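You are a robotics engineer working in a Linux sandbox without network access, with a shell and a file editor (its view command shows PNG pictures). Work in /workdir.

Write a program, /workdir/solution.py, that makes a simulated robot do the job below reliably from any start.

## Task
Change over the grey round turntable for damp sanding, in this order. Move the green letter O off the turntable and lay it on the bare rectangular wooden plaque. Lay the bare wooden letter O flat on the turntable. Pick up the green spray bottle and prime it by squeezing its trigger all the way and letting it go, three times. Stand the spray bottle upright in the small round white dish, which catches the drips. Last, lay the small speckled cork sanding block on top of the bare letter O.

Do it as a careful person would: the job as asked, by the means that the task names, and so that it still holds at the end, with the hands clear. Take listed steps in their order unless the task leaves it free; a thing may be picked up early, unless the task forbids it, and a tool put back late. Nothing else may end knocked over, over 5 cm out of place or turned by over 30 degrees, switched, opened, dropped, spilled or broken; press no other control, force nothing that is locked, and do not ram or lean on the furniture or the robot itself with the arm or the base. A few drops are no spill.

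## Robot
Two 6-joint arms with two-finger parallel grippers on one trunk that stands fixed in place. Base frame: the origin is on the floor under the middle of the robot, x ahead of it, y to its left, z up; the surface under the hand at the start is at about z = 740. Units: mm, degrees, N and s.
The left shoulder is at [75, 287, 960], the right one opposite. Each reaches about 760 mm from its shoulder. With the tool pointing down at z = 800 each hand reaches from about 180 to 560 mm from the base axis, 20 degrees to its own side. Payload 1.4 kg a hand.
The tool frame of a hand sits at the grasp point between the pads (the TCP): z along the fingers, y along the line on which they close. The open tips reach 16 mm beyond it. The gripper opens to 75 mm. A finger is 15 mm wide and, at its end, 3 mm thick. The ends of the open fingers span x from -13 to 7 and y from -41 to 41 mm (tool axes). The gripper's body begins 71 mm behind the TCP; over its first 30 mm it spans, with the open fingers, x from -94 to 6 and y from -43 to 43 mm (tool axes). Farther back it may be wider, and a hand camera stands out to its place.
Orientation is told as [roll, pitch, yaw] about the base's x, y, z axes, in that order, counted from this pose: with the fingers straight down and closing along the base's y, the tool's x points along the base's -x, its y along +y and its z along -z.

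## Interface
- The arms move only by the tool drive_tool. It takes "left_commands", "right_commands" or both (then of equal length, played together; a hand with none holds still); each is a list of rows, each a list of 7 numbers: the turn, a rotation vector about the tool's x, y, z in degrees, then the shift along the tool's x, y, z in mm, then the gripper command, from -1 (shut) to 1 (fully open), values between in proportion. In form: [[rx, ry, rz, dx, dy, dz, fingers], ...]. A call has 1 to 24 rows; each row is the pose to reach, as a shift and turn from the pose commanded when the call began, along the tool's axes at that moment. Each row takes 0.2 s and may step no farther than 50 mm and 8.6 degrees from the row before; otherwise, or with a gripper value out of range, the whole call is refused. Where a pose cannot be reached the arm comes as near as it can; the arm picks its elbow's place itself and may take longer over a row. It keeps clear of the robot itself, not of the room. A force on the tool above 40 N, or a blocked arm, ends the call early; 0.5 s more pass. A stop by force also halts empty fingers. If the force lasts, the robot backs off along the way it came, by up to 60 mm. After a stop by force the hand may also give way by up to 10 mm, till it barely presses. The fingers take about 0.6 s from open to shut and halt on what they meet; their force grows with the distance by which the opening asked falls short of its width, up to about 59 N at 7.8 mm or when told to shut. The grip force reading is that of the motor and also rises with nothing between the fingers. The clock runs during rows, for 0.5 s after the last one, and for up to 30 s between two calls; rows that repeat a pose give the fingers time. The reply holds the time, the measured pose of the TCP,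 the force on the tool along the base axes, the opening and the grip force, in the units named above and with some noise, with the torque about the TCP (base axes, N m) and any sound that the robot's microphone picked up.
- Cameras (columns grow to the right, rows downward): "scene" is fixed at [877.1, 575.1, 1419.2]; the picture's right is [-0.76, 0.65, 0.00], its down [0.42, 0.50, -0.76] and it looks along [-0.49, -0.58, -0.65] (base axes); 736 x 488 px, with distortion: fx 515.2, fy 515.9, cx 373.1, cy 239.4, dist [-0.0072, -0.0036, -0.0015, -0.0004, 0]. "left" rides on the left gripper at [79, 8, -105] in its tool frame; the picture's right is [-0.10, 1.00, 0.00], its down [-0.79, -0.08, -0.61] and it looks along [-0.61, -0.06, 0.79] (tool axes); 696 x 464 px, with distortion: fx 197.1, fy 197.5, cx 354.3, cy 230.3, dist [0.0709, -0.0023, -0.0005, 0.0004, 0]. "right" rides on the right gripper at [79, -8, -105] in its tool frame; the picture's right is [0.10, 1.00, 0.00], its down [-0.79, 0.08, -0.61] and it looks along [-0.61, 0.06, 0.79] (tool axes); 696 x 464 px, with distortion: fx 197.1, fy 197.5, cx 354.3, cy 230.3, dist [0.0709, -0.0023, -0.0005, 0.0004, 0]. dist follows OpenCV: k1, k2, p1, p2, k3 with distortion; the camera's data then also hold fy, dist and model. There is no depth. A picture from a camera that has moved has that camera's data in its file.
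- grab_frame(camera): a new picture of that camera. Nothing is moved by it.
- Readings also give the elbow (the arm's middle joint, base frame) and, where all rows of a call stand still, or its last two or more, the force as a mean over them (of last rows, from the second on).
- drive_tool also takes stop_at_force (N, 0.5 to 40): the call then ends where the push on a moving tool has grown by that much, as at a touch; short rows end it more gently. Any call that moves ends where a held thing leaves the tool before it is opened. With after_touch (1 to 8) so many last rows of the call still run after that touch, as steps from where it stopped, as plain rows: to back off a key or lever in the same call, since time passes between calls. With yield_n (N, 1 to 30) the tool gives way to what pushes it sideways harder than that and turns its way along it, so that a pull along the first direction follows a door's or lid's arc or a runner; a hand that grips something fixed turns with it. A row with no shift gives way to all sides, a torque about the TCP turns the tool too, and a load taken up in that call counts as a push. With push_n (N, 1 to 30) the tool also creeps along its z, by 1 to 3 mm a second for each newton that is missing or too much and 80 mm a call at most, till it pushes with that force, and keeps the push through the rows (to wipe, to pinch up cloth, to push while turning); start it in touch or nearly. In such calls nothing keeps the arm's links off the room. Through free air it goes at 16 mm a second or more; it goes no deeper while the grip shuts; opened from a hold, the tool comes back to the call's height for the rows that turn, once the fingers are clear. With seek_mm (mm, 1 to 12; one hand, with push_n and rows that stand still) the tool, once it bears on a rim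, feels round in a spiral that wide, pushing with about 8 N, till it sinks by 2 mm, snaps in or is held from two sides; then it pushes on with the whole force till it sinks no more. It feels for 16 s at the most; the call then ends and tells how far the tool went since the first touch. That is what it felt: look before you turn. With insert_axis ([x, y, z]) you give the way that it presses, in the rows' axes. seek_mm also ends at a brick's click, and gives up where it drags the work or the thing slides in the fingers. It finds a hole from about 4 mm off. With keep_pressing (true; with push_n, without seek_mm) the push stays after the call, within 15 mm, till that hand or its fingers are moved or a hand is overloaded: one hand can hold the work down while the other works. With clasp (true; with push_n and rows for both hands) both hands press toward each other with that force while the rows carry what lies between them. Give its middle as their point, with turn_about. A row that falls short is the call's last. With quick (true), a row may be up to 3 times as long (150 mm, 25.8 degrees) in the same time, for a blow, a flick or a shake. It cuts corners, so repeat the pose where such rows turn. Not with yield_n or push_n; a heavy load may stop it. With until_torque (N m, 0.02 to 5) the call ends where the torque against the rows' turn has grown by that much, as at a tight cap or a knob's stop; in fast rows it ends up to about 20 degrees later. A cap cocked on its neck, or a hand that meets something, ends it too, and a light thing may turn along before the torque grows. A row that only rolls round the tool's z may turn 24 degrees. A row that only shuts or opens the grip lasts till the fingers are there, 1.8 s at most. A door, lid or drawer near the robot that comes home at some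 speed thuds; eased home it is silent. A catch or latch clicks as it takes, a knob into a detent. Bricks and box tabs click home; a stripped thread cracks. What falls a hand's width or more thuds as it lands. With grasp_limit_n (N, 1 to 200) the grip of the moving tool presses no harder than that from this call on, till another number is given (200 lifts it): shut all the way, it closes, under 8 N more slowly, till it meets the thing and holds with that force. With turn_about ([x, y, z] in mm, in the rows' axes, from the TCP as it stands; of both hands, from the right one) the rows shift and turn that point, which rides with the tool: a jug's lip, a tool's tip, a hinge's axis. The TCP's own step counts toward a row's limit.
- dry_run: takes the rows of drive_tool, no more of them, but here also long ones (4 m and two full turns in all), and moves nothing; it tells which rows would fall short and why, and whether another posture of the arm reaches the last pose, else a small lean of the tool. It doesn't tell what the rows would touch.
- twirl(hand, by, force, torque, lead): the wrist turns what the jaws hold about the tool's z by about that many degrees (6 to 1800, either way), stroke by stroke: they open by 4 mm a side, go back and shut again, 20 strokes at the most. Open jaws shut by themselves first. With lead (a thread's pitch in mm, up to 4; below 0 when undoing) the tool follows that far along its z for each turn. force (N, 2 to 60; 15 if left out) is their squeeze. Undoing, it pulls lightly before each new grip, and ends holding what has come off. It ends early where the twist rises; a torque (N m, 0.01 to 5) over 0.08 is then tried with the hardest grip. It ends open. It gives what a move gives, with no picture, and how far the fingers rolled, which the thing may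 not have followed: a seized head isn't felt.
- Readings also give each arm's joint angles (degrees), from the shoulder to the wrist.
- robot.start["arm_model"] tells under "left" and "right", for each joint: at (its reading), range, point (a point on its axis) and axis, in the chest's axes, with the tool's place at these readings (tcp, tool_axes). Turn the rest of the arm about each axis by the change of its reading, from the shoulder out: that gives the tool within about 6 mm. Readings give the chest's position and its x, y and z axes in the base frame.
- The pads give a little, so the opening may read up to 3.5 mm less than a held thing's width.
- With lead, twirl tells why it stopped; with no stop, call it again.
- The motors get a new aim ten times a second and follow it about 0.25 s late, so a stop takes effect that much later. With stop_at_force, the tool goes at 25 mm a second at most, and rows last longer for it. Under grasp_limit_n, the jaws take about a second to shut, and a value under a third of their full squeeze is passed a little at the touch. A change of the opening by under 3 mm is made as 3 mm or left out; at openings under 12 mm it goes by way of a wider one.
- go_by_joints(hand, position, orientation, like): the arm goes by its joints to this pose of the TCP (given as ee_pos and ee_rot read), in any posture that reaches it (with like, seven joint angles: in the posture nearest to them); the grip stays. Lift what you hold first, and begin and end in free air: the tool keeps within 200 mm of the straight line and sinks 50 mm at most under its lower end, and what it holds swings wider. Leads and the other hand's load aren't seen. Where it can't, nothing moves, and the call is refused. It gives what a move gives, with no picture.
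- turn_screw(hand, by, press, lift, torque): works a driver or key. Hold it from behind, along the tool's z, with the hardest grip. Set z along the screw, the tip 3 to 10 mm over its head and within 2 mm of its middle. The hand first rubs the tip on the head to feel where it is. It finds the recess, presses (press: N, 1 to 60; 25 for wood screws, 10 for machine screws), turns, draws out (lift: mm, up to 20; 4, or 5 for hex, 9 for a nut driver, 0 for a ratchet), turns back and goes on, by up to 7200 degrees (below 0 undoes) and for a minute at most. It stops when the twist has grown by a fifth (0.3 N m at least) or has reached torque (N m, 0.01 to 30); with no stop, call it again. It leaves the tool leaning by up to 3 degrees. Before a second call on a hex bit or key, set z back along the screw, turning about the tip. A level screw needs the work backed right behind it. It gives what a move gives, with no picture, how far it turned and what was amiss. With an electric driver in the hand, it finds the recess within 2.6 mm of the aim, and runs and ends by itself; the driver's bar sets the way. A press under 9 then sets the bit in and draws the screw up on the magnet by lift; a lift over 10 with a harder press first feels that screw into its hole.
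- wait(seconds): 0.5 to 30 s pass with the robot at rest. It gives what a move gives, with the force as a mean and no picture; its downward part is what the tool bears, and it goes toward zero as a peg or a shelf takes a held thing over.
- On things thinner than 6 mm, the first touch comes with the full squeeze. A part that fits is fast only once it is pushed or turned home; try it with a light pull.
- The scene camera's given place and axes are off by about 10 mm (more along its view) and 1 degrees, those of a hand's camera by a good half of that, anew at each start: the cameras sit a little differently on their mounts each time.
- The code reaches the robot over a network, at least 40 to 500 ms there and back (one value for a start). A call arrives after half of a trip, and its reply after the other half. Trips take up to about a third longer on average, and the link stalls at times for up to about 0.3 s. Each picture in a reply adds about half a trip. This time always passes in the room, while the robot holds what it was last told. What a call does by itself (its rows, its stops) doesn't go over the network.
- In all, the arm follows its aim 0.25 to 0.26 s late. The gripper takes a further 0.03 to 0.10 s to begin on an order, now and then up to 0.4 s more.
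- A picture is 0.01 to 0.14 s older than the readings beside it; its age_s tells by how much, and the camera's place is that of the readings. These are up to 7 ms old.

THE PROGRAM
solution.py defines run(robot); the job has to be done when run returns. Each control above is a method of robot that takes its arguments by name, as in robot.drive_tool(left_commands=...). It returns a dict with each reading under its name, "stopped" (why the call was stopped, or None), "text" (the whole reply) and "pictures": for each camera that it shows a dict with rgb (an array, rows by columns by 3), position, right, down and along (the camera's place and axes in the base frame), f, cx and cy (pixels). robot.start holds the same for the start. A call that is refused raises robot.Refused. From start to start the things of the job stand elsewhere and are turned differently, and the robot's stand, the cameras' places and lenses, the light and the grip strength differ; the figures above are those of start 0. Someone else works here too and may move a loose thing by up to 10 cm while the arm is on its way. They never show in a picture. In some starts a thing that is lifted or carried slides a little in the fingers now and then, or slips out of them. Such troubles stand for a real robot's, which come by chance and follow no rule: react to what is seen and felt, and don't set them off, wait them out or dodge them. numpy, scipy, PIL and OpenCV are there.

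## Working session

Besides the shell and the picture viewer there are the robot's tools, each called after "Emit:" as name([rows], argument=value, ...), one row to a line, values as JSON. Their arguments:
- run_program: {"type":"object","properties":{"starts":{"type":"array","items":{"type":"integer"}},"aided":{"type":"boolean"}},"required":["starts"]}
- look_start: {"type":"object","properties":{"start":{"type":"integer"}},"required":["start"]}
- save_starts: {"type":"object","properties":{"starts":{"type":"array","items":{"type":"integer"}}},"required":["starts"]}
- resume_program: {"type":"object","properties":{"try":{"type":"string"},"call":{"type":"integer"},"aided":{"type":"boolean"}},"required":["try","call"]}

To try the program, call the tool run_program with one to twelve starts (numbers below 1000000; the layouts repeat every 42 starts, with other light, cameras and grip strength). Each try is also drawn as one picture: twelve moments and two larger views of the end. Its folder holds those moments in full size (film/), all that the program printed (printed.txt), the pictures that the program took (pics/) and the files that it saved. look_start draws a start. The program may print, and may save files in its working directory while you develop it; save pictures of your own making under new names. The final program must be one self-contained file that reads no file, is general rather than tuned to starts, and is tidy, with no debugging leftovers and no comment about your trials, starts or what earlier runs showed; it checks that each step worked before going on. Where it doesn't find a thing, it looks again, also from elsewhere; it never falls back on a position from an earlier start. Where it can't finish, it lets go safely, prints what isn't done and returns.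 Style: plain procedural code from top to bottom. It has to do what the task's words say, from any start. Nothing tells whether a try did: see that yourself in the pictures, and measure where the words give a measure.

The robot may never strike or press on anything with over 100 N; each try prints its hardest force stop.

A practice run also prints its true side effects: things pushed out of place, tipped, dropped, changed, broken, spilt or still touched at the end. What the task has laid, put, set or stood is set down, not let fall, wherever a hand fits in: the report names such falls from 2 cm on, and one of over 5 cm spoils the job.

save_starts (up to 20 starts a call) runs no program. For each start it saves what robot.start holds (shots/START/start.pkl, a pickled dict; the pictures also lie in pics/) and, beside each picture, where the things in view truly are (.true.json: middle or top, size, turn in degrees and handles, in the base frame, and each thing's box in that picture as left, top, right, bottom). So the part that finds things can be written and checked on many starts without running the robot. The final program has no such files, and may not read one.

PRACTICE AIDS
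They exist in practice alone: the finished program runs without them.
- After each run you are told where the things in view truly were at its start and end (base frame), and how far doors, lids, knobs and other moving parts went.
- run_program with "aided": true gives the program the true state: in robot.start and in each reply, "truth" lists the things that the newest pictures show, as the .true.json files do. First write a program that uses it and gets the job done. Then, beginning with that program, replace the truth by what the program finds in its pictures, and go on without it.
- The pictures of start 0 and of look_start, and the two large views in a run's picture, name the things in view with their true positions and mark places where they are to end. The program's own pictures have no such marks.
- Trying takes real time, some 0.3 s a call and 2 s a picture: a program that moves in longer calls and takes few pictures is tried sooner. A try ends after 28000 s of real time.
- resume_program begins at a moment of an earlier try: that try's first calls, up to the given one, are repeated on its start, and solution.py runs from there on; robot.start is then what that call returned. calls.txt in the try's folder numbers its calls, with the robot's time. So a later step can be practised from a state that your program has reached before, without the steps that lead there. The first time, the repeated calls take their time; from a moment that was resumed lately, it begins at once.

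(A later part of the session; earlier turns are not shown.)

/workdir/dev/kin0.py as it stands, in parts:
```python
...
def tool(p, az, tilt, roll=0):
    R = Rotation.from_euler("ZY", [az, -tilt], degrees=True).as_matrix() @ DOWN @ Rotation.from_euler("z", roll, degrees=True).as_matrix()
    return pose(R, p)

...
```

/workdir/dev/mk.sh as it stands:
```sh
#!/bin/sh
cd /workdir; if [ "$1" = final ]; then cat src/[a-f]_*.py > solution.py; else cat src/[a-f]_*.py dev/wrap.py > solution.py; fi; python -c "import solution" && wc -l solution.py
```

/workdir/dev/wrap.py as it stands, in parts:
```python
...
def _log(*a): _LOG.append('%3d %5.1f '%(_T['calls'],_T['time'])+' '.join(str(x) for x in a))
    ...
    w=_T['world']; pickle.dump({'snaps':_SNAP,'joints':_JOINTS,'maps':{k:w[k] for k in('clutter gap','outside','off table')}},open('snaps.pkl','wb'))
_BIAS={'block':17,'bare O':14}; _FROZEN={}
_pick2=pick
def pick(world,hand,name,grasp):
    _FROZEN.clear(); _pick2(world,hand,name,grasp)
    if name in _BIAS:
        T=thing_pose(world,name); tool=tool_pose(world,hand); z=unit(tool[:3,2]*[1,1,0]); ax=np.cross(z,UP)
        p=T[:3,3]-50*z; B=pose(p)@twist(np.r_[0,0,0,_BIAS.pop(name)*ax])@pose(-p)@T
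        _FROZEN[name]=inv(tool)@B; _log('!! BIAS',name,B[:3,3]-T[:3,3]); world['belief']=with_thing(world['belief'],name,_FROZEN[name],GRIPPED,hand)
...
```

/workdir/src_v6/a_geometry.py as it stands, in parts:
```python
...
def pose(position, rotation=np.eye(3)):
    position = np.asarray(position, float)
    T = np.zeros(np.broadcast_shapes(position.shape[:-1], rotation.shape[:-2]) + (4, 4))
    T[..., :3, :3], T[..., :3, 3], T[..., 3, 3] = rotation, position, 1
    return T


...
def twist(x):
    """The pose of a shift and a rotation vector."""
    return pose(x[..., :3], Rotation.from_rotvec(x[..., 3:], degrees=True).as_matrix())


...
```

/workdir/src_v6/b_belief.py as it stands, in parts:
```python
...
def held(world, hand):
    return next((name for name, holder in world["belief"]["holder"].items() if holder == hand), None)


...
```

```bash
cd /workdir; cat src/f_job.py
```

```text
# ---------------------------------------------------------------- taking and laying

STROKES = 3
PULLED = 38, 54  # the opening across the collar and a trigger that is pulled all the way


def home_in(world, hand, target, way, tolerance, names, cameras):
    """Brings a tool in line with target(), which each picture makes surer, and a short way before it."""
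    for count in range(6):
        glide(world, hand, pose(way) @ target())
        for camera in cameras * (count % 2 == 0):
            look(world, camera, names)
        T, now = target(), tool_pose(world, hand)
        miss = norm(np.cross(T[:3, 3] - now[:3, 3], unit(way)))
        if miss < tolerance * (1 + 0.2 * count) and apart(T, now)[1] < 2 + 0.4 * count:
            return
        if miss > 35:
            break
    raise RuntimeError(f"the {hand} hand did not come in line with the {names[-1]}")


def pick(world, hand, name, grasp):
    """Grips a thing and lifts it. The hand comes from above, or along its fingers to see more of a tall thing."""
    park(world, OTHER[hand])
    planned, opening = thing_pose(world, name), OPENINGS[name]
    way = -1.3 * (planned @ grasp)[:3, 2]
    if name != "bottle" or posture_cost(world, hand, planned @ grasp, 75, obstacles(world, name), HOVER * way) > 12:
        way = UP
    travel(world, hand, pose(HOVER * way) @ planned @ grasp)
    set_fingers(world, hand, opening)
    if name not in look(world, hand, [name]):
        look(world, "scene", [name])
    if lost(world, name) or np.max(apart(planned, thing_pose(world, name))) > 16:
        raise RuntimeError(f"the {name} is not where it was")
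    world["failed grasps"][name].append(grasp)
    home_in(world, hand, lambda: thing_pose(world, name) @ grasp, 35 * way, 3, [name], [hand])
    world["touched"].add(name)
    if feel(world, hand, thing_pose(world, name) @ grasp) > 7:
        raise RuntimeError(f"the fingers did not get down round the {name}")
    set_fingers(world, hand, 0)
    if not -7 < world["width"][hand] - WIDTHS[name] < 12:
        set_fingers(world, hand, opening)
        raise RuntimeError(f"the fingers missed the {name}")
    world["taken at"][hand], world["attempts"] = tool_pose(world, hand), 0
    hold = inv(squared(inv(thing_pose(world, name)) @ tool_pose(world, hand)))
    world["belief"] = with_thing(world["belief"], name, hold, GRIPPED, hand)
    lift(world, hand, HOVER - 10)
    world["failed grasps"][name].pop()
    look(world, "scene" if name == "bottle" else hand, [name])


def best_end(world, hand, name, ends, inertia):
    """Of some poses for a held thing, the one that suits the way it is held, or None.

    Where reach is short it may come down a little aslant, and pivots level between the pads.
    """
    grasp, now = inv(world["belief"]["place"][name]), thing_pose(world, name)
    change = norm(ends[0][:, :2, 3] - now[:2, 3], axis=1) + 2 * apart(ends[0], now)[1]
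    slants = np.array([0, -3, 3] if name == "bottle" else [0, -4, 4, -8, 8])
    poses = ends[0] @ twist(np.outer(slants, [0, 0, 0, *grasp[:3, 1]]))[:, None]
    cost = np.concatenate([laying_cost(world, hand, name, grasp[None], (slanted, ends[1])) for slanted in poses])
    cost = cost + inertia * change + np.abs(slants)[:, None]
    return poses.reshape(-1, 4, 4)[cost.argmin()] if np.isfinite(cost.min(initial=np.inf)) else None


def set_down(world, hand, name, ends, target=None):
    """Lays a held thing in one of the poses that ends() gives. Returns False if none is in reach.

    On a free spot, a flat thing that has slid round in the fingers may touch down early with one end.
    """
    world["attempts"] += 1
    slack = {"dish": 4, None: 7 if name == "bottle" else 12 * world["attempts"]}.get(target, 7)
    names = [name, target] if target else [name]
    cameras = ["scene", OTHER[hand]] if target == "dish" else ["scene" if name == "bottle" else hand]

    def base():
        return thing_pose(world, target) if target else np.eye(4)

    for count in range(4):
        end = best_end(world, hand, name, ends(), 0.03 if count else 0.002)
        if end is None:
            return False
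        if count and np.max(apart(raised(end, HOVER), thing_pose(world, name))) < 22:
            break
        park(world, OTHER[hand])
        travel(world, hand, raised(end, HOVER) @ inv(world["belief"]["place"][name]))
        look(world, cameras[0], names)
        locate(world, *names[1:])
    if target == "dish":
        watch_bottle(world, OTHER[hand])
    end = inv(base()) @ end

    def tool_goal():
        return base() @ end @ inv(world["belief"]["place"][name])

    for height, tolerance in {"dish": [(33, 2.5), (11, 1.5)], "plaque": [(45, 2.5)]}.get(target, [(33, 4)]):
        home_in(world, hand, tool_goal, height * UP, tolerance, names, cameras)
    if feel(world, hand, raised(tool_goal(), 3)) < (6 if target == "dish" else 14):
        glide(world, hand, raised(tool_goal(), -13), 3, easing=True)
    if target == "dish":
        look(world, OTHER[hand], names)
    floor = (base() @ end)[2, 3]
    if apply(thing_pose(world, name), LOADS[name])[:, 2].min() > floor + slack:
        raise RuntimeError(f"the {name} met something before it was down")
    if thing_pose(world, name)[2, 3] < floor - 9:
        world["off table"] = np.maximum(world["off table"], 60 - norm(FIELD[..., :2] - (base() @ end)[:2, 3], axis=-1))
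        raise RuntimeError(f"the {name} found no rest")
    let_go(world, hand, level(thing_pose(world, name), floor))
    return True


def let_go(world, hand, T=None):
    """Takes the strain out of the arm, so that it does not spring, then opens the fingers and rises."""
    name = held(world, hand)
    count_as_put_down(world, name, T)
    drive(world, hand, [forward(hand, world["angles"][hand])[0]] * 2)
    set_fingers(world, hand, min(75, world["width"][hand] + (40 if name == "bottle" else 20)))
    glide(world, hand, raised(tool_pose(world, hand), HOVER))
    look(world, hand, [name])


def put_back(world, hand):
    """Sets a held thing down where it was taken, the way it is held, and distrusts that grasp."""
    name = held(world, hand)
    world["failed grasps"][name].append(inv(world["belief"]["place"][name]))
    travel(world, hand, raised(world["taken at"][hand], HOVER))
    feel(world, hand, world["taken at"][hand])
    glide(world, hand, raised(tool_pose(world, hand), -8), 3, easing=True)
    let_go(world, hand)


def put_aside(world, hand, name, spot=None):
    """Sets a held thing on a free spot: the one given, else the nearest, else the one it came from."""
    def ends():
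        poses, cost = free_spots(world, name)
        return poses, cost + np.max(apart(poses, thing_pose(world, name) if spot is None else spot), 0) / 10

    if not set_down(world, hand, name, ends):
        put_back(world, hand)


def put_down_all(world, but=None):
    for hand in SIDE:
        if held(world, hand) not in (None, but):
            put_aside(world, hand, held(world, hand))


def take(world, name, onward_cost):
    """Picks a thing up in a way that suits its next use, after shifting it if need be. Returns the hand."""
    for _ in range(3):
        _, hand, grasp, spot = plan(world, name, onward_cost)
        if hand is None:
            break
        pick(world, hand, name, grasp)
        if spot is None:
            return hand
        put_aside(world, hand, name, spot)
        locate(world, name)
    raise RuntimeError(f"no grasp of the {name} will do")


def stand_bottle_aside(world):
    """Stands the bottle, which has to be moved later anyway, out of the arms' ways."""
    locate(world, "bottle")
    spots = spots_out_of_the_way(world)
    hand = take(world, "bottle", cheapest_laying(world, "bottle", spots))
    put_aside(world, hand, "bottle", best_end(world, hand, "bottle", spots, 0.002))
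    locate(world, "bottle")


def push_on(world, name, target):
    """Pushes an O that had to be laid well short of its target's middle farther on."""
    gain, hand, first, last, pushed = best_push(world, name, target)
    if gain < 10:
        return
    park(world, OTHER[hand])
    set_fingers(world, hand, 0)
    travel(world, hand, raised(thing_pose(world, name) @ first, HOVER))
    home_in(world, hand, lambda: thing_pose(world, name) @ first, 35 * UP, 3, [name], [hand])
    T = thing_pose(world, name)
    if feel(world, hand, T @ first) < 7 and feel(world, hand, T @ last) < 12:
        count_as_put_down(world, name, T @ pushed)
    glide(world, hand, T @ first)
    glide(world, hand, raised(T @ first, HOVER))
    set_fingers(world, hand, 75)
    look(world, hand, [name])
    locate(world, target, name)


def rests_on(world, name, target):
    """Whether a thing has been laid on its target, not let fall there, and lies well.

    The lean allowed grows a little with many tries, and so that a thing once passed is left alone.
    """
    if world["belief"]["holder"][name] or not world["layings"][name]:
        return False
    lean, T = lean_of(thing_pose(world, name)), inv(thing_pose(world, target)) @ thing_pose(world, name)
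    room = {"plaque": (70, 45), "turntable": (55, 55), "dish": (12, 12), "bare O": (28, 35)}[target]
    upright = lean < max(5, 2 + 1.5 * world["layings"][name]) + 2.5 * (name in world["passed"])
    return upright and abs(T[2, 3] - TOPS[target]) < 7 and (np.abs(T[:2, 3]) < room).all()


def bring(world, name, target):
    """Lays a thing on its target, unless it lies well there already, and sees that it stays.

    A hold with which that has failed twice is given up for a new one.
    """
    put_down_all(world, but=name if world["attempts"] < 2 else None)
    hand = world["belief"]["holder"][name]
    if not hand:
        locate(world, target, name)
        if rests_on(world, name, target):
            return
        if "bottle" not in world["touched"] and bottle_in_the_way(world, name, target):
            stand_bottle_aside(world)
        hand = take(world, name, cheapest_laying(world, name, goals(world, name, target)))
    if not set_down(world, hand, name, lambda: goals(world, name, target, fine=True), target):
        put_aside(world, hand, name)
        raise RuntimeError(f"the {name} has to be held in another way")
    world["layings"][name] += 1
    locate(world, target, name)
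    if target == "plaque" and rests_on(world, name, target):
        push_on(world, name, target)
    if not rests_on(world, name, target):
        world["aim off"][name] += 25 * thing_pose(world, name)[:3, 2] * [1, 1, 0]  # it leans away from what it rides on
        raise RuntimeError(f"the {name} does not rest well on the {target}")
    world["passed"].add(name)


# ---------------------------------------------------------------- priming

def squeeze_trigger(world, hand):
    """Pulls the trigger and lets it go. Tells whether it went all the way and came back."""
    widths = []
    for opening in (0, 75):
        world["opening"][hand] = opening
        drive(world, hand, [world["aim"][hand]] * 6)
        widths.append(world["width"][hand])
    return PULLED[0] < widths[0] < PULLED[1] and widths[1] > 70


def prime(world):
    """One hand holds the bottle up by its head while the other works the trigger."""
    holder = world["belief"]["holder"]["bottle"]
    if not holder:
        locate(world, "dish", "bottle")
        standing = cheapest_laying(world, "bottle", goals(world, "bottle", "dish"))
        holder = take(world, "bottle", lambda arm, grasps: (priming_options(world, arm, grasps)[0]
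                                                            + np.minimum(standing(arm, grasps), REGRASP + 2)))
    hand, grasp = OTHER[holder], inv(world["belief"]["place"]["bottle"])
    cost, place, squeeze = (column[0] for column in priming_options(world, holder, grasp[None]))
    if not np.isfinite(cost):
        put_aside(world, holder, "bottle")
        raise RuntimeError("the bottle has to be held in another way")
    park(world, hand)
    travel(world, holder, place @ grasp)
    look(world, "scene", ["bottle"])

    def tool_goal():
        return thing_pose(world, "bottle") @ squeeze

    set_fingers(world, hand, 75)
    travel(world, hand, tool_goal() @ pose([0, 0, -RUN_IN]))
    look(world, hand, ["bottle"])
    try:
        home_in(world, hand, tool_goal, -42 * tool_goal()[:3, 2], 2.5, ["bottle"], [hand])
        while world["strokes"] < STROKES:
            if feel(world, hand, tool_goal()) > 7:
                raise RuntimeError("the fingers did not get round the trigger")
            if not squeeze_trigger(world, hand):
                raise RuntimeError("the trigger was not pulled all the way")
            world["strokes"] += 1
    finally:
        set_fingers(world, hand, 75)
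        glide(world, hand, tool_pose(world, hand) @ pose([0, 0, -RUN_IN]))
    look(world, hand, ["bottle"])


# ---------------------------------------------------------------- the job

def get_clear(world):
    """After trouble: fingers let go of what they grip by mistake, and a hand that is low among the things comes up."""
    for hand in SIDE:
        if not held(world, hand) and world["width"][hand] > world["opening"][hand] + 5:
            set_fingers(world, hand, min(75, world["width"][hand] + 24))
        gap = path_cost(world, hand, forward(hand, world["angles"][hand][None])[0])[1]
        if tool_pose(world, hand)[2, 3] < HIGH and gap < 15:
            lift(world, hand, 45)


def persist(world, tries, step, *arguments):
    """Tries a step until it works, and tells whether it did."""
    for count in range(tries):
        try:
            if count:
                get_clear(world)
            step(world, *arguments)
            return True
        except (RuntimeError, world["robot"].Refused) as trouble:
            print("Trouble:", trouble)
    return False


def rest(world):
    """Sets down whatever is held, where it came from if nothing else works, and takes both hands clear."""
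    persist(world, 2, put_down_all)
    for hand in SIDE:
        if held(world, hand):
            put_back(world, hand)
        park(world, hand)


def check_all(world):
    """With the hands out of the way, sees that everything is still in its place, and puts it back if not."""
    rest(world)
    for name, target in PLACES.items():
        bring(world, name, target)


def first_world(robot):
    """All that the program keeps: the belief, the arms' readings and commands, maps, and what has been done."""
    aims = {hand: read_pose(robot.start, hand) for hand in SIDE}
    pictures = robot.start["pictures"]
    world = {"robot": robot, "belief": first_belief(), "angles": {}, "width": {}, "aim": aims,
             "opening": dict.fromkeys(SIDE, 75), "parked": set(), "touched": set(), "dropped": set(),
             "passed": set(), "taken at": {}, "attempts": 0, "strokes": 0,
             "aim off": {name: np.zeros(3) for name in THINGS},
             "mount": {hand: inv(aims[hand]) @ picture_pose(pictures[hand]) for hand in SIDE},
             "layings": dict.fromkeys(THINGS, 0), "credit": dict.fromkeys(THINGS, 0),
             "witnesses": {name: set() for name in THINGS},
             "failed grasps": {name: [] for name in THINGS}, "dice": np.random.default_rng(0),
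             **dict.fromkeys(("clutter gap", "outside", "off table"), np.zeros(FIELD.shape[:2]))}
    note(world, robot.start)
    world["views"] = [prepare(world, camera, pictures[camera]) for camera in ("scene", *SIDE)]
    world["last angles"] = dict(world["angles"])
    return world


PLACES = {"green O": "plaque", "bare O": "turntable", "bottle": "dish", "block": "bare O"}
STEPS = [("find the things", survey),
         ("lay the green O on the plaque", bring, "green O", "plaque"),
         ("lay the bare O on the turntable", bring, "bare O", "turntable"),
         ("prime the bottle", prime),
         ("stand the bottle in the dish", bring, "bottle", "dish"),
         ("lay the block on the bare O", bring, "block", "bare O"),
         ("check that all of it holds", check_all)]


def run(robot):
    world = first_world(robot)
    todo = list(STEPS)
    while todo and persist(world, 7, *todo[0][1:]):
        todo.pop(0)
    persist(world, 3, rest)
    print("Not done: " + "; ".join(step[0] for step in todo) if todo else "The turntable is changed over.")
```

```bash
cd /workdir; python - <<'E'
s=open('dev/wrap.py').read()
s=s.replace("_BIAS={'block':17,'bare O':14}","_BIAS={'block':30}")
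s=s.replace("p=T[:3,3]-50*z; B=pose(p)@twist(np.r_[0,0,0,_BIAS.pop(name)*ax])@pose(-p)@T","p=tool[:3,3]; B=pose([0,0,14])@T; _BIAS.pop(name)")
open('dev/wrap.py','w').write(s)
E
tail -18 dev/wrap.py; cat src/e_motion.py
```

```text
    try: _run(_Robot(robot))
    except Exception: print(traceback.format_exc()[-1500:])
    open('log.txt','w').write('\n'.join(_LOG)+'\n')
    w=_T['world']; pickle.dump({'snaps':_SNAP,'joints':_JOINTS,'maps':{k:w[k] for k in('clutter gap','outside','off table')}},open('snaps.pkl','wb'))
_BIAS={'block':30}; _FROZEN={}
_pick2=pick
def pick(world,hand,name,grasp):
    _FROZEN.clear(); _pick2(world,hand,name,grasp)
    if name in _BIAS:
        T=thing_pose(world,name); tool=tool_pose(world,hand); z=unit(tool[:3,2]*[1,1,0]); ax=np.cross(z,UP)
        p=tool[:3,3]; B=pose([0,0,14])@T; _BIAS.pop(name)
        _FROZEN[name]=inv(tool)@B; _log('!! BIAS',name,B[:3,3]-T[:3,3]); world['belief']=with_thing(world['belief'],name,_FROZEN[name],GRIPPED,hand)
_study2=study
def study(world,view,wanted=(),jury=()):
    seen=_study2(world,view,wanted,jury)
    for n,P in _FROZEN.items():
        if world['belief']['holder'][n]: world['belief']=with_thing(world['belief'],n,P,GRIPPED,world['belief']['holder'][n])
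    return seen


# ---------------------------------------------------------------- moving

HIGH = TABLE + 275  # above every thing of the job
FRICTION = np.array([[0, 0.05, 0.42, 0.4, 0.3, 0.22],  # degrees by which each joint trails its command,
                     [0.4, 1.3, 0, 0, 0, 0]])  # and so many more for each metre of reach
LONGEST_LAG = 42  # an arm that ends its rows much farther than this from its command counts as blocked
BERTH = 22  # the robot halts an arm that comes nearer than this to the other one
SOFTNESS = np.array([0.72, 0.72, 0.72, 5.7, 5.7, 5.7])  # degrees for each N m
WEIGHTS = {"green O": (2, 15), "bare O": (2, 15), "bottle": (5.4, 70), "block": (0.5, 15)}  # N, and the middle's height


def read_pose(reply, hand):
    return pose(reply[hand + "_ee_pos"], turn("xyz", reply[hand + "_ee_rot"]) @ DOWN)


def note(world, reply):
    for hand in SIDE:
        world["angles"][hand] = backward(hand, read_pose(reply, hand))[0]
        world["width"][hand] = reply[hand + "_width"]


def after_move(world, hand, aim, reply):
    """Notes what a move has done, and raises if it was stopped or lost its load."""
    note(world, reply)
    world["aim"][hand] = read_pose(reply, hand) if reply["stopped"] else aim
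    world["parked"].discard(hand)
    check_hold(world)
    if reply["stopped"]:
        raise RuntimeError(f"the {hand} arm {reply['stopped']}")


def check_hold(world):
    """Raises if a thing has left the hand that held it."""
    for hand in SIDE:
        name = held(world, hand)
        if name and world["width"][hand] < WIDTHS[name] - 8:
            count_as_put_down(world, name)
            world["dropped"].add(name)
            world["layings"][name] = 0
            raise RuntimeError(f"the {name} slipped out of the {hand} hand")


def count_as_put_down(world, name, T=None):
    """Takes a thing to rest at a pose, or else right below the hand, until a picture tells better."""
    if T is None:
        T = thing_pose(world, name)
        T = level(T, ground(world["belief"], name, T[None, :3, 3])[0])
    world["belief"] = with_thing(world["belief"], name, T, doubt_at_rest(name, T))
    world["credit"][name] = 0


def drive(world, hand, corners):
    """Commands a hand along straight lines through some poses."""
    aims = [world["aim"][hand]]
    for corner in corners:
        step = untwist(inv(aims[-1]) @ corner)
        count = 1 + int(max(norm(step[:3]) / 35, norm(step[3:]) / 6))
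        aims += list(aims[-1] @ twist(np.outer(np.arange(1, count + 1) / count, step)))
    for first in range(1, len(aims), 24):
        batch = np.array(aims[first:first + 24])
        rows = [[*step[3:], *step[:3], world["opening"][hand] / 37.5 - 1]
                for step in untwist(inv(aims[first - 1]) @ batch).tolist()]
        after_move(world, hand, batch[-1], world["robot"].drive_tool(**{hand + "_commands": rows}))


def step_to(world, hand, aim):
    """Commands a pose close by in the base frame, and not from the last command as rows do."""
    orientation = Rotation.from_matrix(aim[:3, :3] @ DOWN).as_euler("xyz", degrees=True)
    after_move(world, hand, aim, world["robot"].go_by_joints(
        hand=hand, position=aim[:3, 3].tolist(), orientation=orientation.tolist(),
        like=np.insert(backward(hand, aim)[0], 2, 0).tolist()))


def set_fingers(world, hand, opening):
    if opening != world["opening"][hand]:
        world["opening"][hand] = opening
        drive(world, hand, [world["aim"][hand]] * 2)


def sag(world, hand, angles):
    """By how much the joints' commands have to lead to bear what the hand holds."""
    name = held(world, hand)
    if not name:
        return 0 * angles
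    weight, height = WEIGHTS[name]
    tools = forward(hand, angles[..., None, :] + np.vstack([np.zeros(6), np.degrees(0.001) * np.eye(6)]))[0]
    heights = apply(tools @ world["belief"]["place"][name], height * UP[None])[..., 0, 2]
    return weight * SOFTNESS * (heights[..., 1:] - heights[..., :1])


def within_limits(hand, angles):
    """The tool pose for joint angles that are kept inside their ranges."""
    return forward(hand, np.clip(angles, JOINT_LOW + 0.5, JOINT_HIGH - 0.5))[0]


def commands(world, hand, path, bearing=1):
    """The poses to command so that the soft joints follow a path of readings against load and friction.

    A joint that goes on the way it came keeps the lead that it has now, so that new tries close in.
    """
    now = world["angles"][hand]
    lead = backward(hand, world["aim"][hand])[0] - now - sag(world, hand, now)
    friction = FRICTION[0] + FRICTION[1] * norm(world["aim"][hand][:2, 3] - [60, 300 * SIDE[hand]]) / 1000
    least, most = np.clip(lead, -friction - 1, -friction), np.clip(lead, friction, friction + 1)
    aims = path + bearing * sag(world, hand, path)
    for k, step in enumerate(np.diff([now, *path], axis=0)):
        lead = np.clip(lead + 10 * step, least, most)
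        aims[k] += lead
    return within_limits(hand, aims)


def follow(world, hand, path):
    """Takes an arm along a path of readings: in one go, or step by step where its load makes it lag far."""
    aims = commands(world, hand, path)
    if apart(aims, forward(hand, path)[0])[0].max() < LONGEST_LAG:
        drive(world, hand, aims)
    else:
        for angles in path:
            step_to(world, hand, commands(world, hand, angles[None])[0])


def glide(world, hand, T, stride=8, easing=False):
    """Takes a tool straight to a true pose near by. With easing it hands its load over to what lies beneath."""
    now = tool_pose(world, hand)
    step = untwist(inv(now) @ T)
    count = 1 + int(max(norm(step[:3]), 3 * norm(step[3:])) / stride)
    shares = np.arange(1, count + 1)[:, None] / count
    path = readings_for(world["belief"], hand, now @ twist(shares * step))[0]
    if easing:
        drive(world, hand, commands(world, hand, path, 1 - shares))
    else:
        follow(world, hand, path)


def feel(world, hand, T):
    """Takes a tool slowly to a pose among things, and returns how far off it stays."""
    miss = np.inf
    for _ in range(3):
        glide(world, hand, T, 4)
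        miss, before = apart(tool_pose(world, hand), T)[0], miss
        if miss < 3 or miss > min(25, before - 1.5):
            break
    return miss


def path_cost(world, hand, poses, berth=BERTH):
    """For paths of read poses, what each pose costs in reach and clearance, and its smallest gap."""
    belief, name = world["belief"], held(world, hand)
    angles, stretch = backward(hand, poses)
    margin = np.minimum(stretch, np.minimum(angles - JOINT_LOW, JOINT_HIGH - angles).min(-1))
    solids, neighbour = obstacles(world), other_arm(world, hand)
    known, other, wanted = arm_gaps(world, hand, angles, world["width"][hand], solids)
    points, radii, _ = balls(belief, hand, angles, world["width"][hand])
    gaps = np.minimum(np.minimum(known, other), distance(neighbour, points, 85 + berth) - radii - berth)
    wanted = np.minimum(wanted + 22, 45)
    if name:
        load = apply(true_arm(belief, hand, angles)[0] @ belief["place"][name], LOADS[name])
        gap = np.min([distance(solids + neighbour, load, 40), load[..., 2] - TABLE, clutter_gap(world, load)], 0)
        gaps, wanted = np.concatenate([gaps, gap.min(-1, keepdims=True)], -1), np.r_[wanted, 35]
    cost = (4 * np.maximum(0, 1 - gaps / wanted) ** 2 + np.maximum(0, -gaps)).max(-1)
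    cost += 2 * np.maximum(0, 1 - margin) + 2 * ramp(stretch, 18, 0) ** 2
    cost[..., 1:] += np.maximum(0, np.abs(np.diff(angles, axis=-2)).max(-1) - 15)
    return cost, np.minimum(gaps.min(-1), margin + 5)


def route(world, hand, goal, berth):
    """A path of readings up to a goal: the joints' own way, bent round whatever is in it."""
    start = world["angles"][hand]
    ends = forward(hand, np.array([start, goal]))[0]
    shares = np.linspace(0, 1, int(np.clip(max(np.abs(goal - start).max() / 3.5, apart(*ends)[0] / 16), 9, 48)))
    direct = forward(hand, start + np.outer(shares, goal - start))[0]
    if held(world, hand):
        upward = unit(ends[0, 2, :3] + np.outer(shares, ends[1, 2, :3] - ends[0, 2, :3]))
        leaning = np.einsum("nij,nj->ni", direct[:, :3, :3], upward)
        righting = np.cross(leaning, UP) / np.sinc(np.arccos(np.clip(leaning[:, 2:], -0.99, 1)) / np.pi)
        direct[:, :3, :3] = Rotation.from_rotvec(righting).as_matrix() @ direct[:, :3, :3]
    knots = [0, 0.14, 0.38, 0.62, 0.86, 1]
    hats = np.array([np.interp(shares, knots, np.eye(6)[k]) for k in range(1, 5)]).T
    arches = [aside * turn("z", heading)[:, 0] + height * UP for height in (0, 30, 60, 110, 170, 240)
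              for aside, heading in [(0, 0)] + [(90, heading) for heading in range(0, 360, 60)]]
    bends = np.array([0.6, 1, 1, 0.6])[:, None] * np.array(arches)[:, None]
    spread = np.full((4, 3), 20 + 0.1 * apart(*ends)[0])
    for count in range(24):
        paths = pose(hats @ bends) @ direct
        cost, gaps = path_cost(world, hand, paths, berth)
        length = norm(np.diff(paths[..., :3, 3], axis=1), axis=-1).sum(1)
        dip = np.maximum(0, ends[:, 2, 3].min() - 10 - paths[..., 2, 3]).sum(1)
        order = np.argsort(cost.sum(1) + length / 100 + dip / 20)
        best, best_cost, gap = paths[order[0]], cost[order[0]], gaps[order[0]]
        if best_cost.max() < 0.3 + best_cost[[0, -1]].max() and (best_cost.mean() < 0.3 or count > 8):
            break
        elite = bends[order[:8]]
        spread = 0.7 * spread + 0.3 * elite.std(0) if count else spread
        noise = world["dice"].standard_normal((2, 100, 4, 3))
        bends = np.concatenate([elite, elite[0] + 0.7 * spread * (noise[0] + noise[1, :, :1])])
    if gap.min() < min(2, gap[0] - 3, gap[-1] - 3):
        raise RuntimeError(f"no clear path for the {hand} arm")
    return backward(hand, best[1:])[0]


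def renew_aim(world, hand):
    """Commands the pose that a hand has: rows count from the last command, which a stop leaves in doubt."""
    angles = world["angles"][hand]
    try:
        step_to(world, hand, within_limits(hand, angles + sag(world, hand, angles)))
    except world["robot"].Refused as refusal:
        print("Going on from the last command:", refusal)


def travel(world, hand, T):
    """Takes a tool through free air to a true pose."""
    for count in range(3):
        renew_aim(world, hand)
        follow(world, hand, route(world, hand, readings_for(world["belief"], hand, T)[0], BERTH + 10 * count))
        if apart(tool_pose(world, hand), T)[0] < 20:
            return
    raise RuntimeError(f"the {hand} hand did not arrive")


def lift(world, hand, height):
    """Raises a hand, first sideways if something is in the way above it. The bottle would drag its dish along."""
    sizes = () if held(world, hand) == "bottle" else (12, 25, 45)
    asides = np.vstack([np.zeros((1, 3))] + [far * turn("z", np.arange(0, 360, 30))[..., 0] for far in sizes])
    rises = np.r_[8, 12, 14, 16, np.linspace(20, max(height, 20), 5)]
    shifts = asides[:, None] * np.clip((np.arange(9) - 1) / 2, 0, 1)[:, None] + np.outer(rises, UP)
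    paths = pose(shifts) @ forward(hand, world["angles"][hand])[0]
    best = paths[(path_cost(world, hand, paths)[0].sum(1) + norm(asides, axis=1) / 4).argmin()]
    follow(world, hand, backward(hand, best)[0])


def park(world, hand):
    """Folds an idle arm up at its own side, where it hides least from the scene camera."""
    if hand in world["parked"] or held(world, hand):
        return
    belief = world["belief"]
    swings = np.arange(-20, 121, 10)
    headings = SIDE[hand] * swings
    poses = pointing([60, 300 * SIDE[hand], HIGH + 35] + 270 * turn("z", headings)[..., 0], headings, 20)
    cost = posture_cost(world, hand, poses, 75, obstacles(world), 0 * UP) + np.abs(swings - 50) / 30
    eye = camera_pose(world["views"][0], belief)[:3, 3]
    points = np.concatenate([apply(T, LOADS[name][::6]) for name, T in obstacles(world)[1:]])
    for k, angles in enumerate(readings_for(belief, hand, poses)[0]):
        cost[k] += 30 * hidden(arm_solids(belief, hand, angles, 75), points, eye).mean()
    travel(world, hand, poses[cost.argmin()])
    world["parked"].add(hand)


# ---------------------------------------------------------------- looking

SPOTS = FIELD[::10, ::10].reshape(-1, 3) + (TABLE + 20) * UP


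def take_picture(world, camera):
    """A view from a camera, once the arms have stopped swinging."""
    for _ in range(4):
        before = dict(world["angles"])
        note(world, world["robot"].wait(seconds=0.5))
        if max(np.abs(world["angles"][hand] - before[hand]).max() for hand in SIDE) < 0.35:
            break
    check_hold(world)
    return prepare(world, camera, world["robot"].grab_frame(camera=camera)["pictures"][camera])


def look(world, camera, wanted=()):
    return study(world, take_picture(world, camera), wanted)


def nearness(places, radius):
    """For each spot of the table, how near it is to one of some poses, from 0 to 1."""
    return np.max([np.exp(-0.5 * (norm(SPOTS[:, :2] - T[:2, 3], axis=1) / radius) ** 2) for T in places], 0)


def best_view(world, hand, spots, interest, flank):
    """The high pose from which a hand's camera sees most of interest: its worth, and how well it sees each spot.

    A flank is a direction across which the camera is to look.
    """
    least, most = [-120, 200, 0, -50, 0], [120, 640, 50, 50, 55]
    bearing, far, height, askew, tilt = world["dice"].uniform(least, most, (1500, 5)).T
    places = [60, 300 * SIDE[hand], HIGH] + far[:, None] * turn("z", bearing)[..., 0] + np.outer(height, UP)
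    poses = pointing(places, bearing + askew, tilt)
    for way in (-15, HOVER):
        poses = poses[posture_cost(world, hand, poses, 75, obstacles(world) + other_arm(world, hand), way * UP) < 0.5]
    cameras = poses @ world["mount"][hand]
    local = apply(inv(cameras), spots)
    across, down = (local[..., k] / np.maximum(local[..., 2], 1) for k in (0, 1))
    shown = (ramp(np.abs(across), 1.4, 1) * ramp(down, -1.05, -0.85) * ramp(norm(local, axis=-1), 750, 300)
             * ramp(down - 0.5 * ramp(np.abs(across), 0.4, 1.1), 0, -0.2)
             * (1 - (unit(spots - cameras[:, None, :3, 3]) @ flank) ** 2))
    solids = obstacles(world, *(name for name in THINGS if name != "bottle")) + other_arm(world, hand)
    options = [(0, hand, None, None)]
    for k in np.argsort(-shown @ interest)[:25]:
        clear = shown[k] * ~hidden(solids, spots, cameras[k, :3, 3])
        options.append((clear @ interest, hand, poses[k], clear))
    return max(options, key=lambda option: option[0])


def go_and_see(world, hands, interest):
    """Brings a free hand to the best view of the table. Returns its picture and how well that shows each spot."""
    options = [best_view(world, hand, SPOTS, interest, 0 * UP) for hand in hands]
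    _, hand, T, shown = max(options, key=lambda option: option[0])
    if T is None:
        raise RuntimeError("no place to look from")
    travel(world, hand, T)
    set_fingers(world, hand, 75)
    return take_picture(world, hand), shown


def watch_bottle(world, hand):
    """Brings the free hand to where its camera sees the bottle's broad side and the dish below it, if it can."""
    bottle = thing_pose(world, "bottle")
    spots = np.vstack([apply(bottle, LOADS["bottle"][::2]), apply(thing_pose(world, "dish"), LOADS["dish"])])
    worth, _, T, _ = best_view(world, hand, spots, np.full(len(spots), 1 / len(spots)), bottle[:3, 0])
    if worth > 0.05:
        travel(world, hand, T)


def calibrate(world, hand):
    """Finds how a hand's camera sits, from a picture of the fingers against the room. Returns that view."""
    if tool_pose(world, hand)[2, 3] < HIGH - 45:
        set_fingers(world, hand, 20)
    lift(world, hand, HIGH - tool_pose(world, hand)[2, 3])
    for heading in SIDE[hand] * np.array([5, 30, -15]):
        travel(world, hand, pointing([60, 300 * SIDE[hand], HIGH + 130] + 450 * turn("z", heading)[:, 0], heading, 72))
        set_fingers(world, hand, 75)
        view = take_picture(world, hand)
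        belief, marks = fit(world["belief"], view, FINGERS)
        if min(marks.get(name, (0, 0))[0] for name in FINGERS) > 0.25:
            world["belief"] = belief
            return view
    raise RuntimeError(f"the {hand} camera does not show the fingers")


def survey(world):
    """Finds every thing with two cameras, and charts what else stands on the table."""
    views, unseen = world["views"], np.ones(len(SPOTS))

    def doubtful():
        return [name for name in THINGS if len(world["witnesses"][name]) < 2]

    def examine(view):
        views.append(view)
        study(world, view, doubtful(), views)

    study(world, views[0], doubtful(), views)
    finger_views = [calibrate(world, hand) for hand in SIDE]
    for view in views[1:3]:
        study(world, view, doubtful(), views)
    for count in range(10):
        if count >= 3 and not doubtful():
            break
        places = world["belief"]["place"]
        sure = [T for name, T in places.items() if name not in doubtful()] or [pose([450, 0, TABLE])]
        interest = nearness([*places.values(), *sure], 90)
        if count and doubtful():
            interest = 0.4 * nearness(sure, 300) + 4 * nearness([places.get(name, sure[0]) for name in doubtful()], 50)
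        view, shown = go_and_see(world, [list(SIDE)[count]] if count < 2 else SIDE, interest * unseen)
        unseen *= 1 - 0.85 * shown
        examine(view)
        if count >= 2:
            park(world, OTHER[view["camera"]])
            examine(take_picture(world, "scene"))
    places, world["belief"] = world["belief"]["place"], first_belief()
    for view in finger_views:
        study(world, view)
    for name, T in places.items():
        world["belief"] = with_thing(world["belief"], name, T, RESTING)
    for view in views:
        study(world, view)
    missing = [name for name in THINGS if name not in places]
    if missing:
        raise RuntimeError("did not find the " + " nor the ".join(missing))
    chart_table(world)
    del views[1:]


def locate(world, *names):
    """Makes sure of where things are: by the scene camera, else from ever new places."""
    def missing():
        return [name for name in names if lost(world, name)]

    look(world, "scene", names)
    hands = [hand for hand in SIDE if not held(world, hand)]
    unseen = np.ones(len(SPOTS))
    for count in range(6):
        if not missing():
            return
        interest = nearness([thing_pose(world, name) for name in missing()], 70 + 50 * count)
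        view, shown = go_and_see(world, hands, interest * unseen)
        unseen *= 1 - 0.7 * shown
        study(world, view, missing(), [view] * (count > 1))
        if missing() and count % 2:
            for hand in hands:
                park(world, hand)
            view = take_picture(world, "scene")
            study(world, view, missing(), [view] * (count > 1))
    if missing():
        raise RuntimeError("lost sight of the " + " and the ".join(missing()))
```

```bash
cd /workdir; dev/mk.sh
```

```text
2012 solution.py
```

Emit:
run_program(starts=[7,3], aided=true)

```text
start 7: the program ran to its end; ended at 589 s after 304 calls; force stops 0; side effects: none; picture: runs/046_start7/film.png
truly, at the start (base frame, mm): ring letter middle [575.0, -247.0, 813.0], turned 127.0 degrees; bare plaque middle [665.0, -76.0, 749.0], turned 141.0 degrees; bare oh letter middle [389.0, -372.0, 755.0], turned -51.0 degrees; banding wheel top top [601.0, -233.0, 798.0], turned -135.0 degrees; water mister middle [389.0, 81.0, 852.0], turned -132.0 degrees; small spray bottle trigger middle [409.0, 104.0, 920.0], turned to -0.0 degrees (shut 0.0, open 20.0); mixing dish middle [563.0, 130.0, 754.0], turned 158.0 degrees; sanding block middle [446.0, -114.0, 755.0], turned -124.0 degrees; stencilled tee letter middle [222.0, -436.0, 755.0], turned -135.0 degrees; banding wheel head middle [601.0, -233.0, 792.0], turned to -0.0 degrees (shut 0.0, open 360.0); banding wheel middle [601.0, -233.0, 762.0], turned -135.0 degrees; mosaic letter middle [135.0, -527.0, 755.0], turned -135.0 degrees
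truly, at the end (base frame, mm): ring letter middle [665.0, -65.0, 773.0], turned 81.0 degrees; bare plaque middle [665.0, -76.0, 749.0], turned 141.0 degrees; bare oh letter middle [603.0, -233.0, 813.0], turned -56.0 degrees; banding wheel top top [601.0, -233.0, 798.0], turned -140.0 degrees; water mister middle [568.0, 142.0, 862.0], turned -138.0 degrees; small spray bottle trigger middle [590.0, 164.0, 930.0], turned to -0.0 degrees (shut 0.0, open 20.0); mixing dish middle [566.0, 133.0, 754.0], turned 157.0 degrees; sanding block middle [603.0, -232.0, 844.0], turned -145.0 degrees; stencilled tee letter middle [222.0, -436.0, 755.0], turned -135.0 degrees; jar lid middle [319.0, -695.0, 819.0], turned 160.0 degrees; mosaic letter middle [135.0, -527.0, 755.0], turned -135.0 degrees; sage paint jar middle [319.0, -695.0, 782.0], turned 160.0 degrees; tub lid middle [81.0, -703.0, 789.0], turned 171.0 degrees; filler tub middle [81.0, -703.0, 765.0], turned 171.0 degrees; grey paintbrush middle [457.0, -603.0, 746.0], turned -57.0 degrees; crumpled glove middle [423.0, -719.0, 746.0]
truly, parts that move: small spray bottle trigger turns from 0 (shut) to 20 (open) degrees: -0 at the start, -0 to 20 on the way, -0 at the end; banding wheel head turns from 0 (shut) to 360 (open) degrees: -0 at the start, -4.7 to -0 on the way, -4.7 at the end
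Trouble: the block has to be held in another way
The turntable is changed over.

start 3: the program ran to its end; ended at 564 s after 351 calls; force stops 0; side effects: none; picture: runs/046_start3/film.png
truly, at the start (base frame, mm): ring letter middle [582.0, -170.0, 813.0], turned 100.0 degrees; bare plaque middle [698.0, 8.0, 749.0], turned 134.0 degrees; bare oh letter middle [284.0, -106.0, 755.0], turned -150.0 degrees; banding wheel top top [601.0, -163.0, 798.0], turned -135.0 degrees; water mister middle [487.0, 198.0, 852.0], turned -139.0 degrees; small spray bottle trigger middle [510.0, 218.0, 920.0], turned to -0.0 degrees (shut 0.0, open 20.0); mixing dish middle [691.0, 291.0, 754.0], turned -17.0 degrees; sanding block middle [517.0, 14.0, 755.0], turned 109.0 degrees; jar lid middle [319.0, -624.0, 819.0], turned 160.0 degrees; stencilled tee letter middle [222.0, -365.0, 755.0], turned -135.0 degrees; mosaic letter middle [135.0, -457.0, 755.0], turned -135.0 degrees; sage paint jar middle [319.0, -624.0, 782.0], turned 160.0 degrees; grey paintbrush middle [457.0, -532.0, 746.0], turned -57.0 degrees; crumpled glove middle [423.0, -648.0, 746.0]; black paintbrush middle [263.0, -789.0, 829.0], turned -174.0 degrees; crumpled glove middle [428.0, -718.0, 745.0]
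truly, at the end (base frame, mm): ring letter middle [703.0, 6.0, 773.0], turned 44.0 degrees; bare plaque middle [699.0, 7.0, 749.0], turned 134.0 degrees; bare oh letter middle [601.0, -164.0, 813.0], turned 96.0 degrees; banding wheel top top [601.0, -163.0, 798.0], turned -131.0 degrees; water mister middle [700.0, 289.0, 862.0], turned 164.0 degrees; small spray bottle trigger middle [729.0, 280.0, 930.0], turned to -0.0 degrees (shut 0.0, open 20.0); mixing dish middle [693.0, 291.0, 754.0], turned -17.0 degrees; sanding block middle [605.0, -164.0, 844.0], turned 4.0 degrees; jar lid middle [319.0, -624.0, 819.0], turned 160.0 degrees; sage paint jar middle [319.0, -624.0, 782.0], turned 160.0 degrees; mosaic letter middle [135.0, -457.0, 755.0], turned -135.0 degrees; stencilled tee letter middle [222.0, -365.0, 755.0], turned -135.0 degrees; tub lid middle [81.0, -632.0, 789.0], turned 171.0 degrees; filler tub middle [81.0, -632.0, 765.0], turned 171.0 degrees; black paintbrush middle [263.0, -789.0, 829.0], turned -174.0 degrees; grey paintbrush middle [457.0, -532.0, 746.0], turned -57.0 degrees
truly, parts that move: small spray bottle trigger turns from 0 (shut) to 20 (open) degrees: -0 at the start, -0 to 20 on the way, -0 at the end; banding wheel head turns from 0 (shut) to 360 (open) degrees: -0 at the start, -0.1 to 4.5 on the way, 4.5 at the end; glue gun trigger turns from 0 (shut) to 22 (open) degrees: -0 at the start, -0 to -0 on the way, -0 at the end
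The turntable is changed over.
```

```bash
cd /workdir; grep -n "BIAS" runs/046_start3/log.txt; n=$(grep -n "BIAS" runs/046_start3/log.txt | cut -d: -f1); tail -n +$n runs/046_start3/log.txt | cut -c1-190 | head -90
```

```text
295:264 441.2 !! BIAS block [ 0.  0. 14.]
264 441.2 !! BIAS block [ 0.  0. 14.]
264 441.2 < set_down ['left', 'block'] False 0.0s
265 442.6 < route ['left'] n 8 gap 31 0.0s
266 444.8       drive l 8 [513.   12.7 827.7] w 60.8 f 55.9 [ 0.3 -0.4 -2.9]  
266 444.8 < travel ['left'] [510.4  17.8 823.4] h-72 t27 miss [-0.8  2.1 -3.1] 0.0s
267 448.4       drive l 15 [513.4  10.1 770.7] w 60.8 f 56.6 [-1.7  0.6  2. ]  
267 448.4 < glide ['left'] miss [-0.4 -0.4 -0.2] 0.4deg 0.0s
268 449.6       drive l 3 [514.   10.3 769.4] w 60.8 f 55.9 [ 2.1 -0.1  5.2]  
268 449.6 < glide ['left'] miss [0.6 0.2 6.7] 0.1deg 0.0s
269 450.5       drive l 2 [513.8  10.9 770.4] w 60.8 f 56.1 [-0.1  0.2  0.5]  
270 451.7       drive l 2 [513.9  10.9 770.5] w 74.9 f 0.0 [ 1.  -0.2  1.1]  
271 453.9       drive l 8 [512.8  12.  827.6] w 74.9 f 0.1 [-1.3 -0.7 -2.5]  
271 453.9 < glide ['left'] miss [-1.1  1.1 -2.8] 0.5deg 0.0s
273 455.1 look#63 left blo | tur gre bar pla blo |  (-3,1,-0) 0.3s
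275 456.5 look#64 scene blo | tur gre bot bar dis pla blo |  (-3,1,-0) 0.3s
275 456.5 < locate ['block']  0.3s
275 456.5 < plan ['block'] cost 7.4 left [516.5   3.5 765. ] h-71 t42 spot [405.   0. 740.] 1.5s
276 459.2 < route ['left'] n 8 gap 37 0.0s
277 461.4       drive l 8 [518.2  -0.6 833.3] w 74.9 f 0.0 [ 5.9 -2.6 -0.5]  
277 461.4 < travel ['left'] [516.5   3.5 825. ] h-71 t42 miss [-0.8  0.7 -2.4] 0.0s
279 462.5 look#65 left blo | tur gre bar pla blo |  (-3,1,-0) 0.6s
280 464.3       drive l 3 [518.7   0.9 808.1] w 74.9 f 0.0 [ 0.  -0.8  1.7]  
280 464.3 < glide ['left'] miss [-1.6  0.8 -2.5] 0.6deg 0.0s
282 465.4 look#66 left blo | tur gre bar pla blo |  (-3,1,-0) 0.3s
282 465.4 < home_in ['left'] miss [-0.4  1.3 -1.9] 0.4deg 0.3s
283 468.1       drive l 9 [518.5  -2.  773.2] w 74.9 f 0.0 [ 3.6 -0.6  1. ]  
283 468.1 < glide ['left'] miss [-1.5 -1.9 -1.3] 0.2deg 0.0s
284 469.3       drive l 2 [518.6  -1.5 772.4] w 61.2 f 55.8 [ 0.2 -0.2  2.9]  
285 471.7       drive l 9 [517.6  -0.5 819.3] w 61.2 f 55.5 [-0.2  1.2 -2.8]  
285 471.7 < lift ['left']  0.0s
287 472.7 look#67 left blo | tur gre bar blo |  (-3,0,-0) blo(-0,-1,0 t0/0) 0.4s
287 472.7 < pick ['left', 'block']  1.4s
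288 474.1 < route ['left'] n 11 gap 30 0.0s
289 476.9       drive l 11 [405.1 -14.8 830.4] w 61.2 f 56.0 [ 8.  -2.5 -2.5]  
289 476.9 < travel ['left'] [400.9  -9.1 823.1] h-113 t42 miss [ 0.4 -0.1 -0.3] 0.0s
291 478.0 look#68 left blo | tur bar blo |  (-4,0,-0) blo(-1,-0,0 t0/0) 0.2s
293 479.4 look#69 scene  | tur gre bot bar dis pla blo |  (-3,1,-0) blo(-1,0,0 t0/0) 0.2s
293 479.4 < locate []  0.3s
294 481.2       drive l 4 [403.8 -17.4 804.8] w 61.2 f 55.9 [0.7 1.5 2.1]  
294 481.2 < glide ['left'] miss [ 0.9 -0.4  0. ] 0.2deg 0.0s
296 482.2 look#70 left blo | tur bar blo |  (-3,0,-0) blo(-0,-0,-1 t1/0) 0.2s
296 482.2 < home_in ['left'] miss [ 2.2 -1.   0.5] 0.2deg 0.2s
297 484.7       drive l 8 [400.2 -15.7 771.5] w 61.2 f 55.8 [ 0.9 -0.1  1.5]  
297 484.7 < glide ['left'] miss [-2.9  0.8 -2.1] 0.3deg 0.0s
298 485.5       drive l 1 [403.6 -14.9 773. ] w 61.2 f 55.9 [-7.6  2.1  1.1]  
298 485.5 < glide ['left'] miss [ 0.5  1.6 -0.6] 0.4deg 0.0s
299 487.3       drive l 6 [403.4 -18.  769.2] w 61.2 f 56.2 [-1.3  2.1  6.1]  
299 487.3 < glide ['left'] miss [ 0.4 -1.5 11.4] 0.6deg 0.0s
300 488.2       drive l 2 [404.  -17.8 770.7] w 61.2 f 55.7 [-0.5  0.2  0.4]  
301 489.4       drive l 2 [404.3 -18.  770.7] w 74.9 f 0.1 [0.2 0.3 0.8]  
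302 491.6       drive l 8 [403.5 -16.9 829.5] w 74.9 f 0.0 [ 4.3 -1.7 -2.4]  
302 491.6 < glide ['left'] miss [-0.6  1.  -1.3] 0.5deg 0.0s
304 492.6 look#71 left blo | tur bar blo |  (-3,1,-0) 0.2s
304 492.6 < set_down ['left', 'block'] True 1.2s
306 494.0 look#72 scene blo | tur gre bot bar dis pla blo |  (-3,0,-0) 0.3s
306 494.0 < locate ['block']  0.3s
306 494.0 < plan ['block'] cost 0.0 right [405.8  -3.1 765.7] h68 t36 spot False 0.2s
307 495.4 < route ['left'] n 36 gap 23 0.0s
308 500.8       drive l 24 [311.3 414.6 994.9] w 74.9 f 0.1 [ 0.1 -0.5 -1.9]  
309 503.8       drive l 12 [ 239.7  514.6 1054.2] w 74.9 f 0.0 [-2.3 -2.8 -1.4]  
309 503.8 < travel ['left'] [ 233.6  506.8 1050. ] h50 t20 miss [ 0.6  0.1 -2.3] 0.0s
310 504.6 < route ['right'] n 35 gap 22 0.0s
311 510.0       drive r 24 [ 397.9 -207.5  935.3] w 74.9 f 0.1 [ 0.2 -1.3  1.8]  
312 512.7       drive r 11 [412.7   6.3 835. ] w 74.9 f 0.1 [-1.9 -3.8  2.2]  
312 512.7 < travel ['right'] [405.8  -3.1 825.7] h68 t36 miss [0.9 0.5 1.1] 0.0s
314 513.8 look#73 right blo | tur gre pla blo |  (-4,1,0) 0.3s
315 515.5       drive r 4 [408.9   6.4 807.2] w 74.9 f 0.1 [0.5 0.4 2.5]  
315 515.5 < glide ['right'] miss [-0.6  0.2 -0.1] 0.5deg 0.0s
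317 516.6 look#74 right blo | tur gre pla blo |  (-4,1,0) 0.2s
317 516.6 < home_in ['right'] miss [-0.1  0.4 -0.2] 0.4deg 0.3s
318 519.4       drive r 9 [407.8   6.3 770.5] w 74.9 f 0.1 [-3.5 -3.5  3.4]  
318 519.4 < glide ['right'] miss [-1.8 -0.5 -1.3] 0.4deg 0.0s
319 521.0       drive r 2 [407.7   6.3 770.3] w 60.8 f 55.7 [ 0.5 -0.4  2.1]  
320 523.4       drive r 9 [407.3   5.2 819.1] w 60.8 f 56.3 [-2.9 -2.1 -2.3]  
320 523.4 < lift ['right']  0.0s
322 524.5 look#75 right blo | tur pla blo |  (-4,1,0) blo(-1,0,0 t0/1) 0.8s
322 524.5 < pick ['right', 'block']  1.5s
323 526.2 < route ['right'] n 15 gap 37 0.0s
324 529.8       drive r 15 [ 597.8 -158.4  921.3] w 60.8 f 55.9 [-7.3 -2.2 -2.1]  
324 529.8 < travel ['right'] [ 593.9 -163.7  913.5] h3 t35 miss [-1.1 -0.4  0.1] 0.0s
326 530.9 look#76 right blo bar | tur gre bot bar pla blo |  (-4,1,0) blo(0,-0,0 t0/0) 1.1s
328 533.2 look#77 scene bar | tur gre bot bar dis pla blo |  (-4,1,0) blo(0,0,0 t0/0) 0.8s
328 533.2 < locate ['bare O']  0.8s
329 535.6       drive r 4 [ 598.7 -163.4  890.2] w 60.8 f 56.1 [2.3 1.8 1. ]  
329 535.6 < glide ['right'] miss [-0.5  0.6 -1.2] 0.3deg 0.0s
331 536.6 look#78 right blo bar | tur gre bar pla blo |  (-4,1,0) blo(1,-0,0 t0/0) 1.1s
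331 536.6 < home_in ['right'] miss [-0.5  0.  -1.6] 0.2deg 1.2s
332 540.0       drive r 8 [ 599.5 -163.6  860.7] w 60.8 f 55.9 [2.3 0.6 2.7]  
332 540.0 < glide ['right'] miss [ 0.2  0.  -0.4] 0.3deg 0.0s
333 541.8       drive r 6 [ 603.8 -163.   859. ] w 60.8 f 56.0 [4.  2.  7.3]  
```

```bash
cd /workdir; python - <<'E'
s=open('dev/wrap.py').read()
s=s[:s.index("_BIAS={")]
s+='''_EARLY={'block':2,'bare O':2,'bottle':2}
_let_go=let_go
def let_go(world,hand,T=None):
    n=held(world,hand); fr=sys._getframe(1)
    if _EARLY.get(n) and fr.f_code.co_name=='set_down' and fr.f_locals['target']:
        _EARLY[n]-=1; _log('!! FORCED EARLY',n); raise RuntimeError(f"the {n} met something before it was down")
    _let_go(world,hand,T)
'''
open('dev/wrap.py','w').write(s)
E
dev/mk.sh
```

```text
2005 solution.py
```

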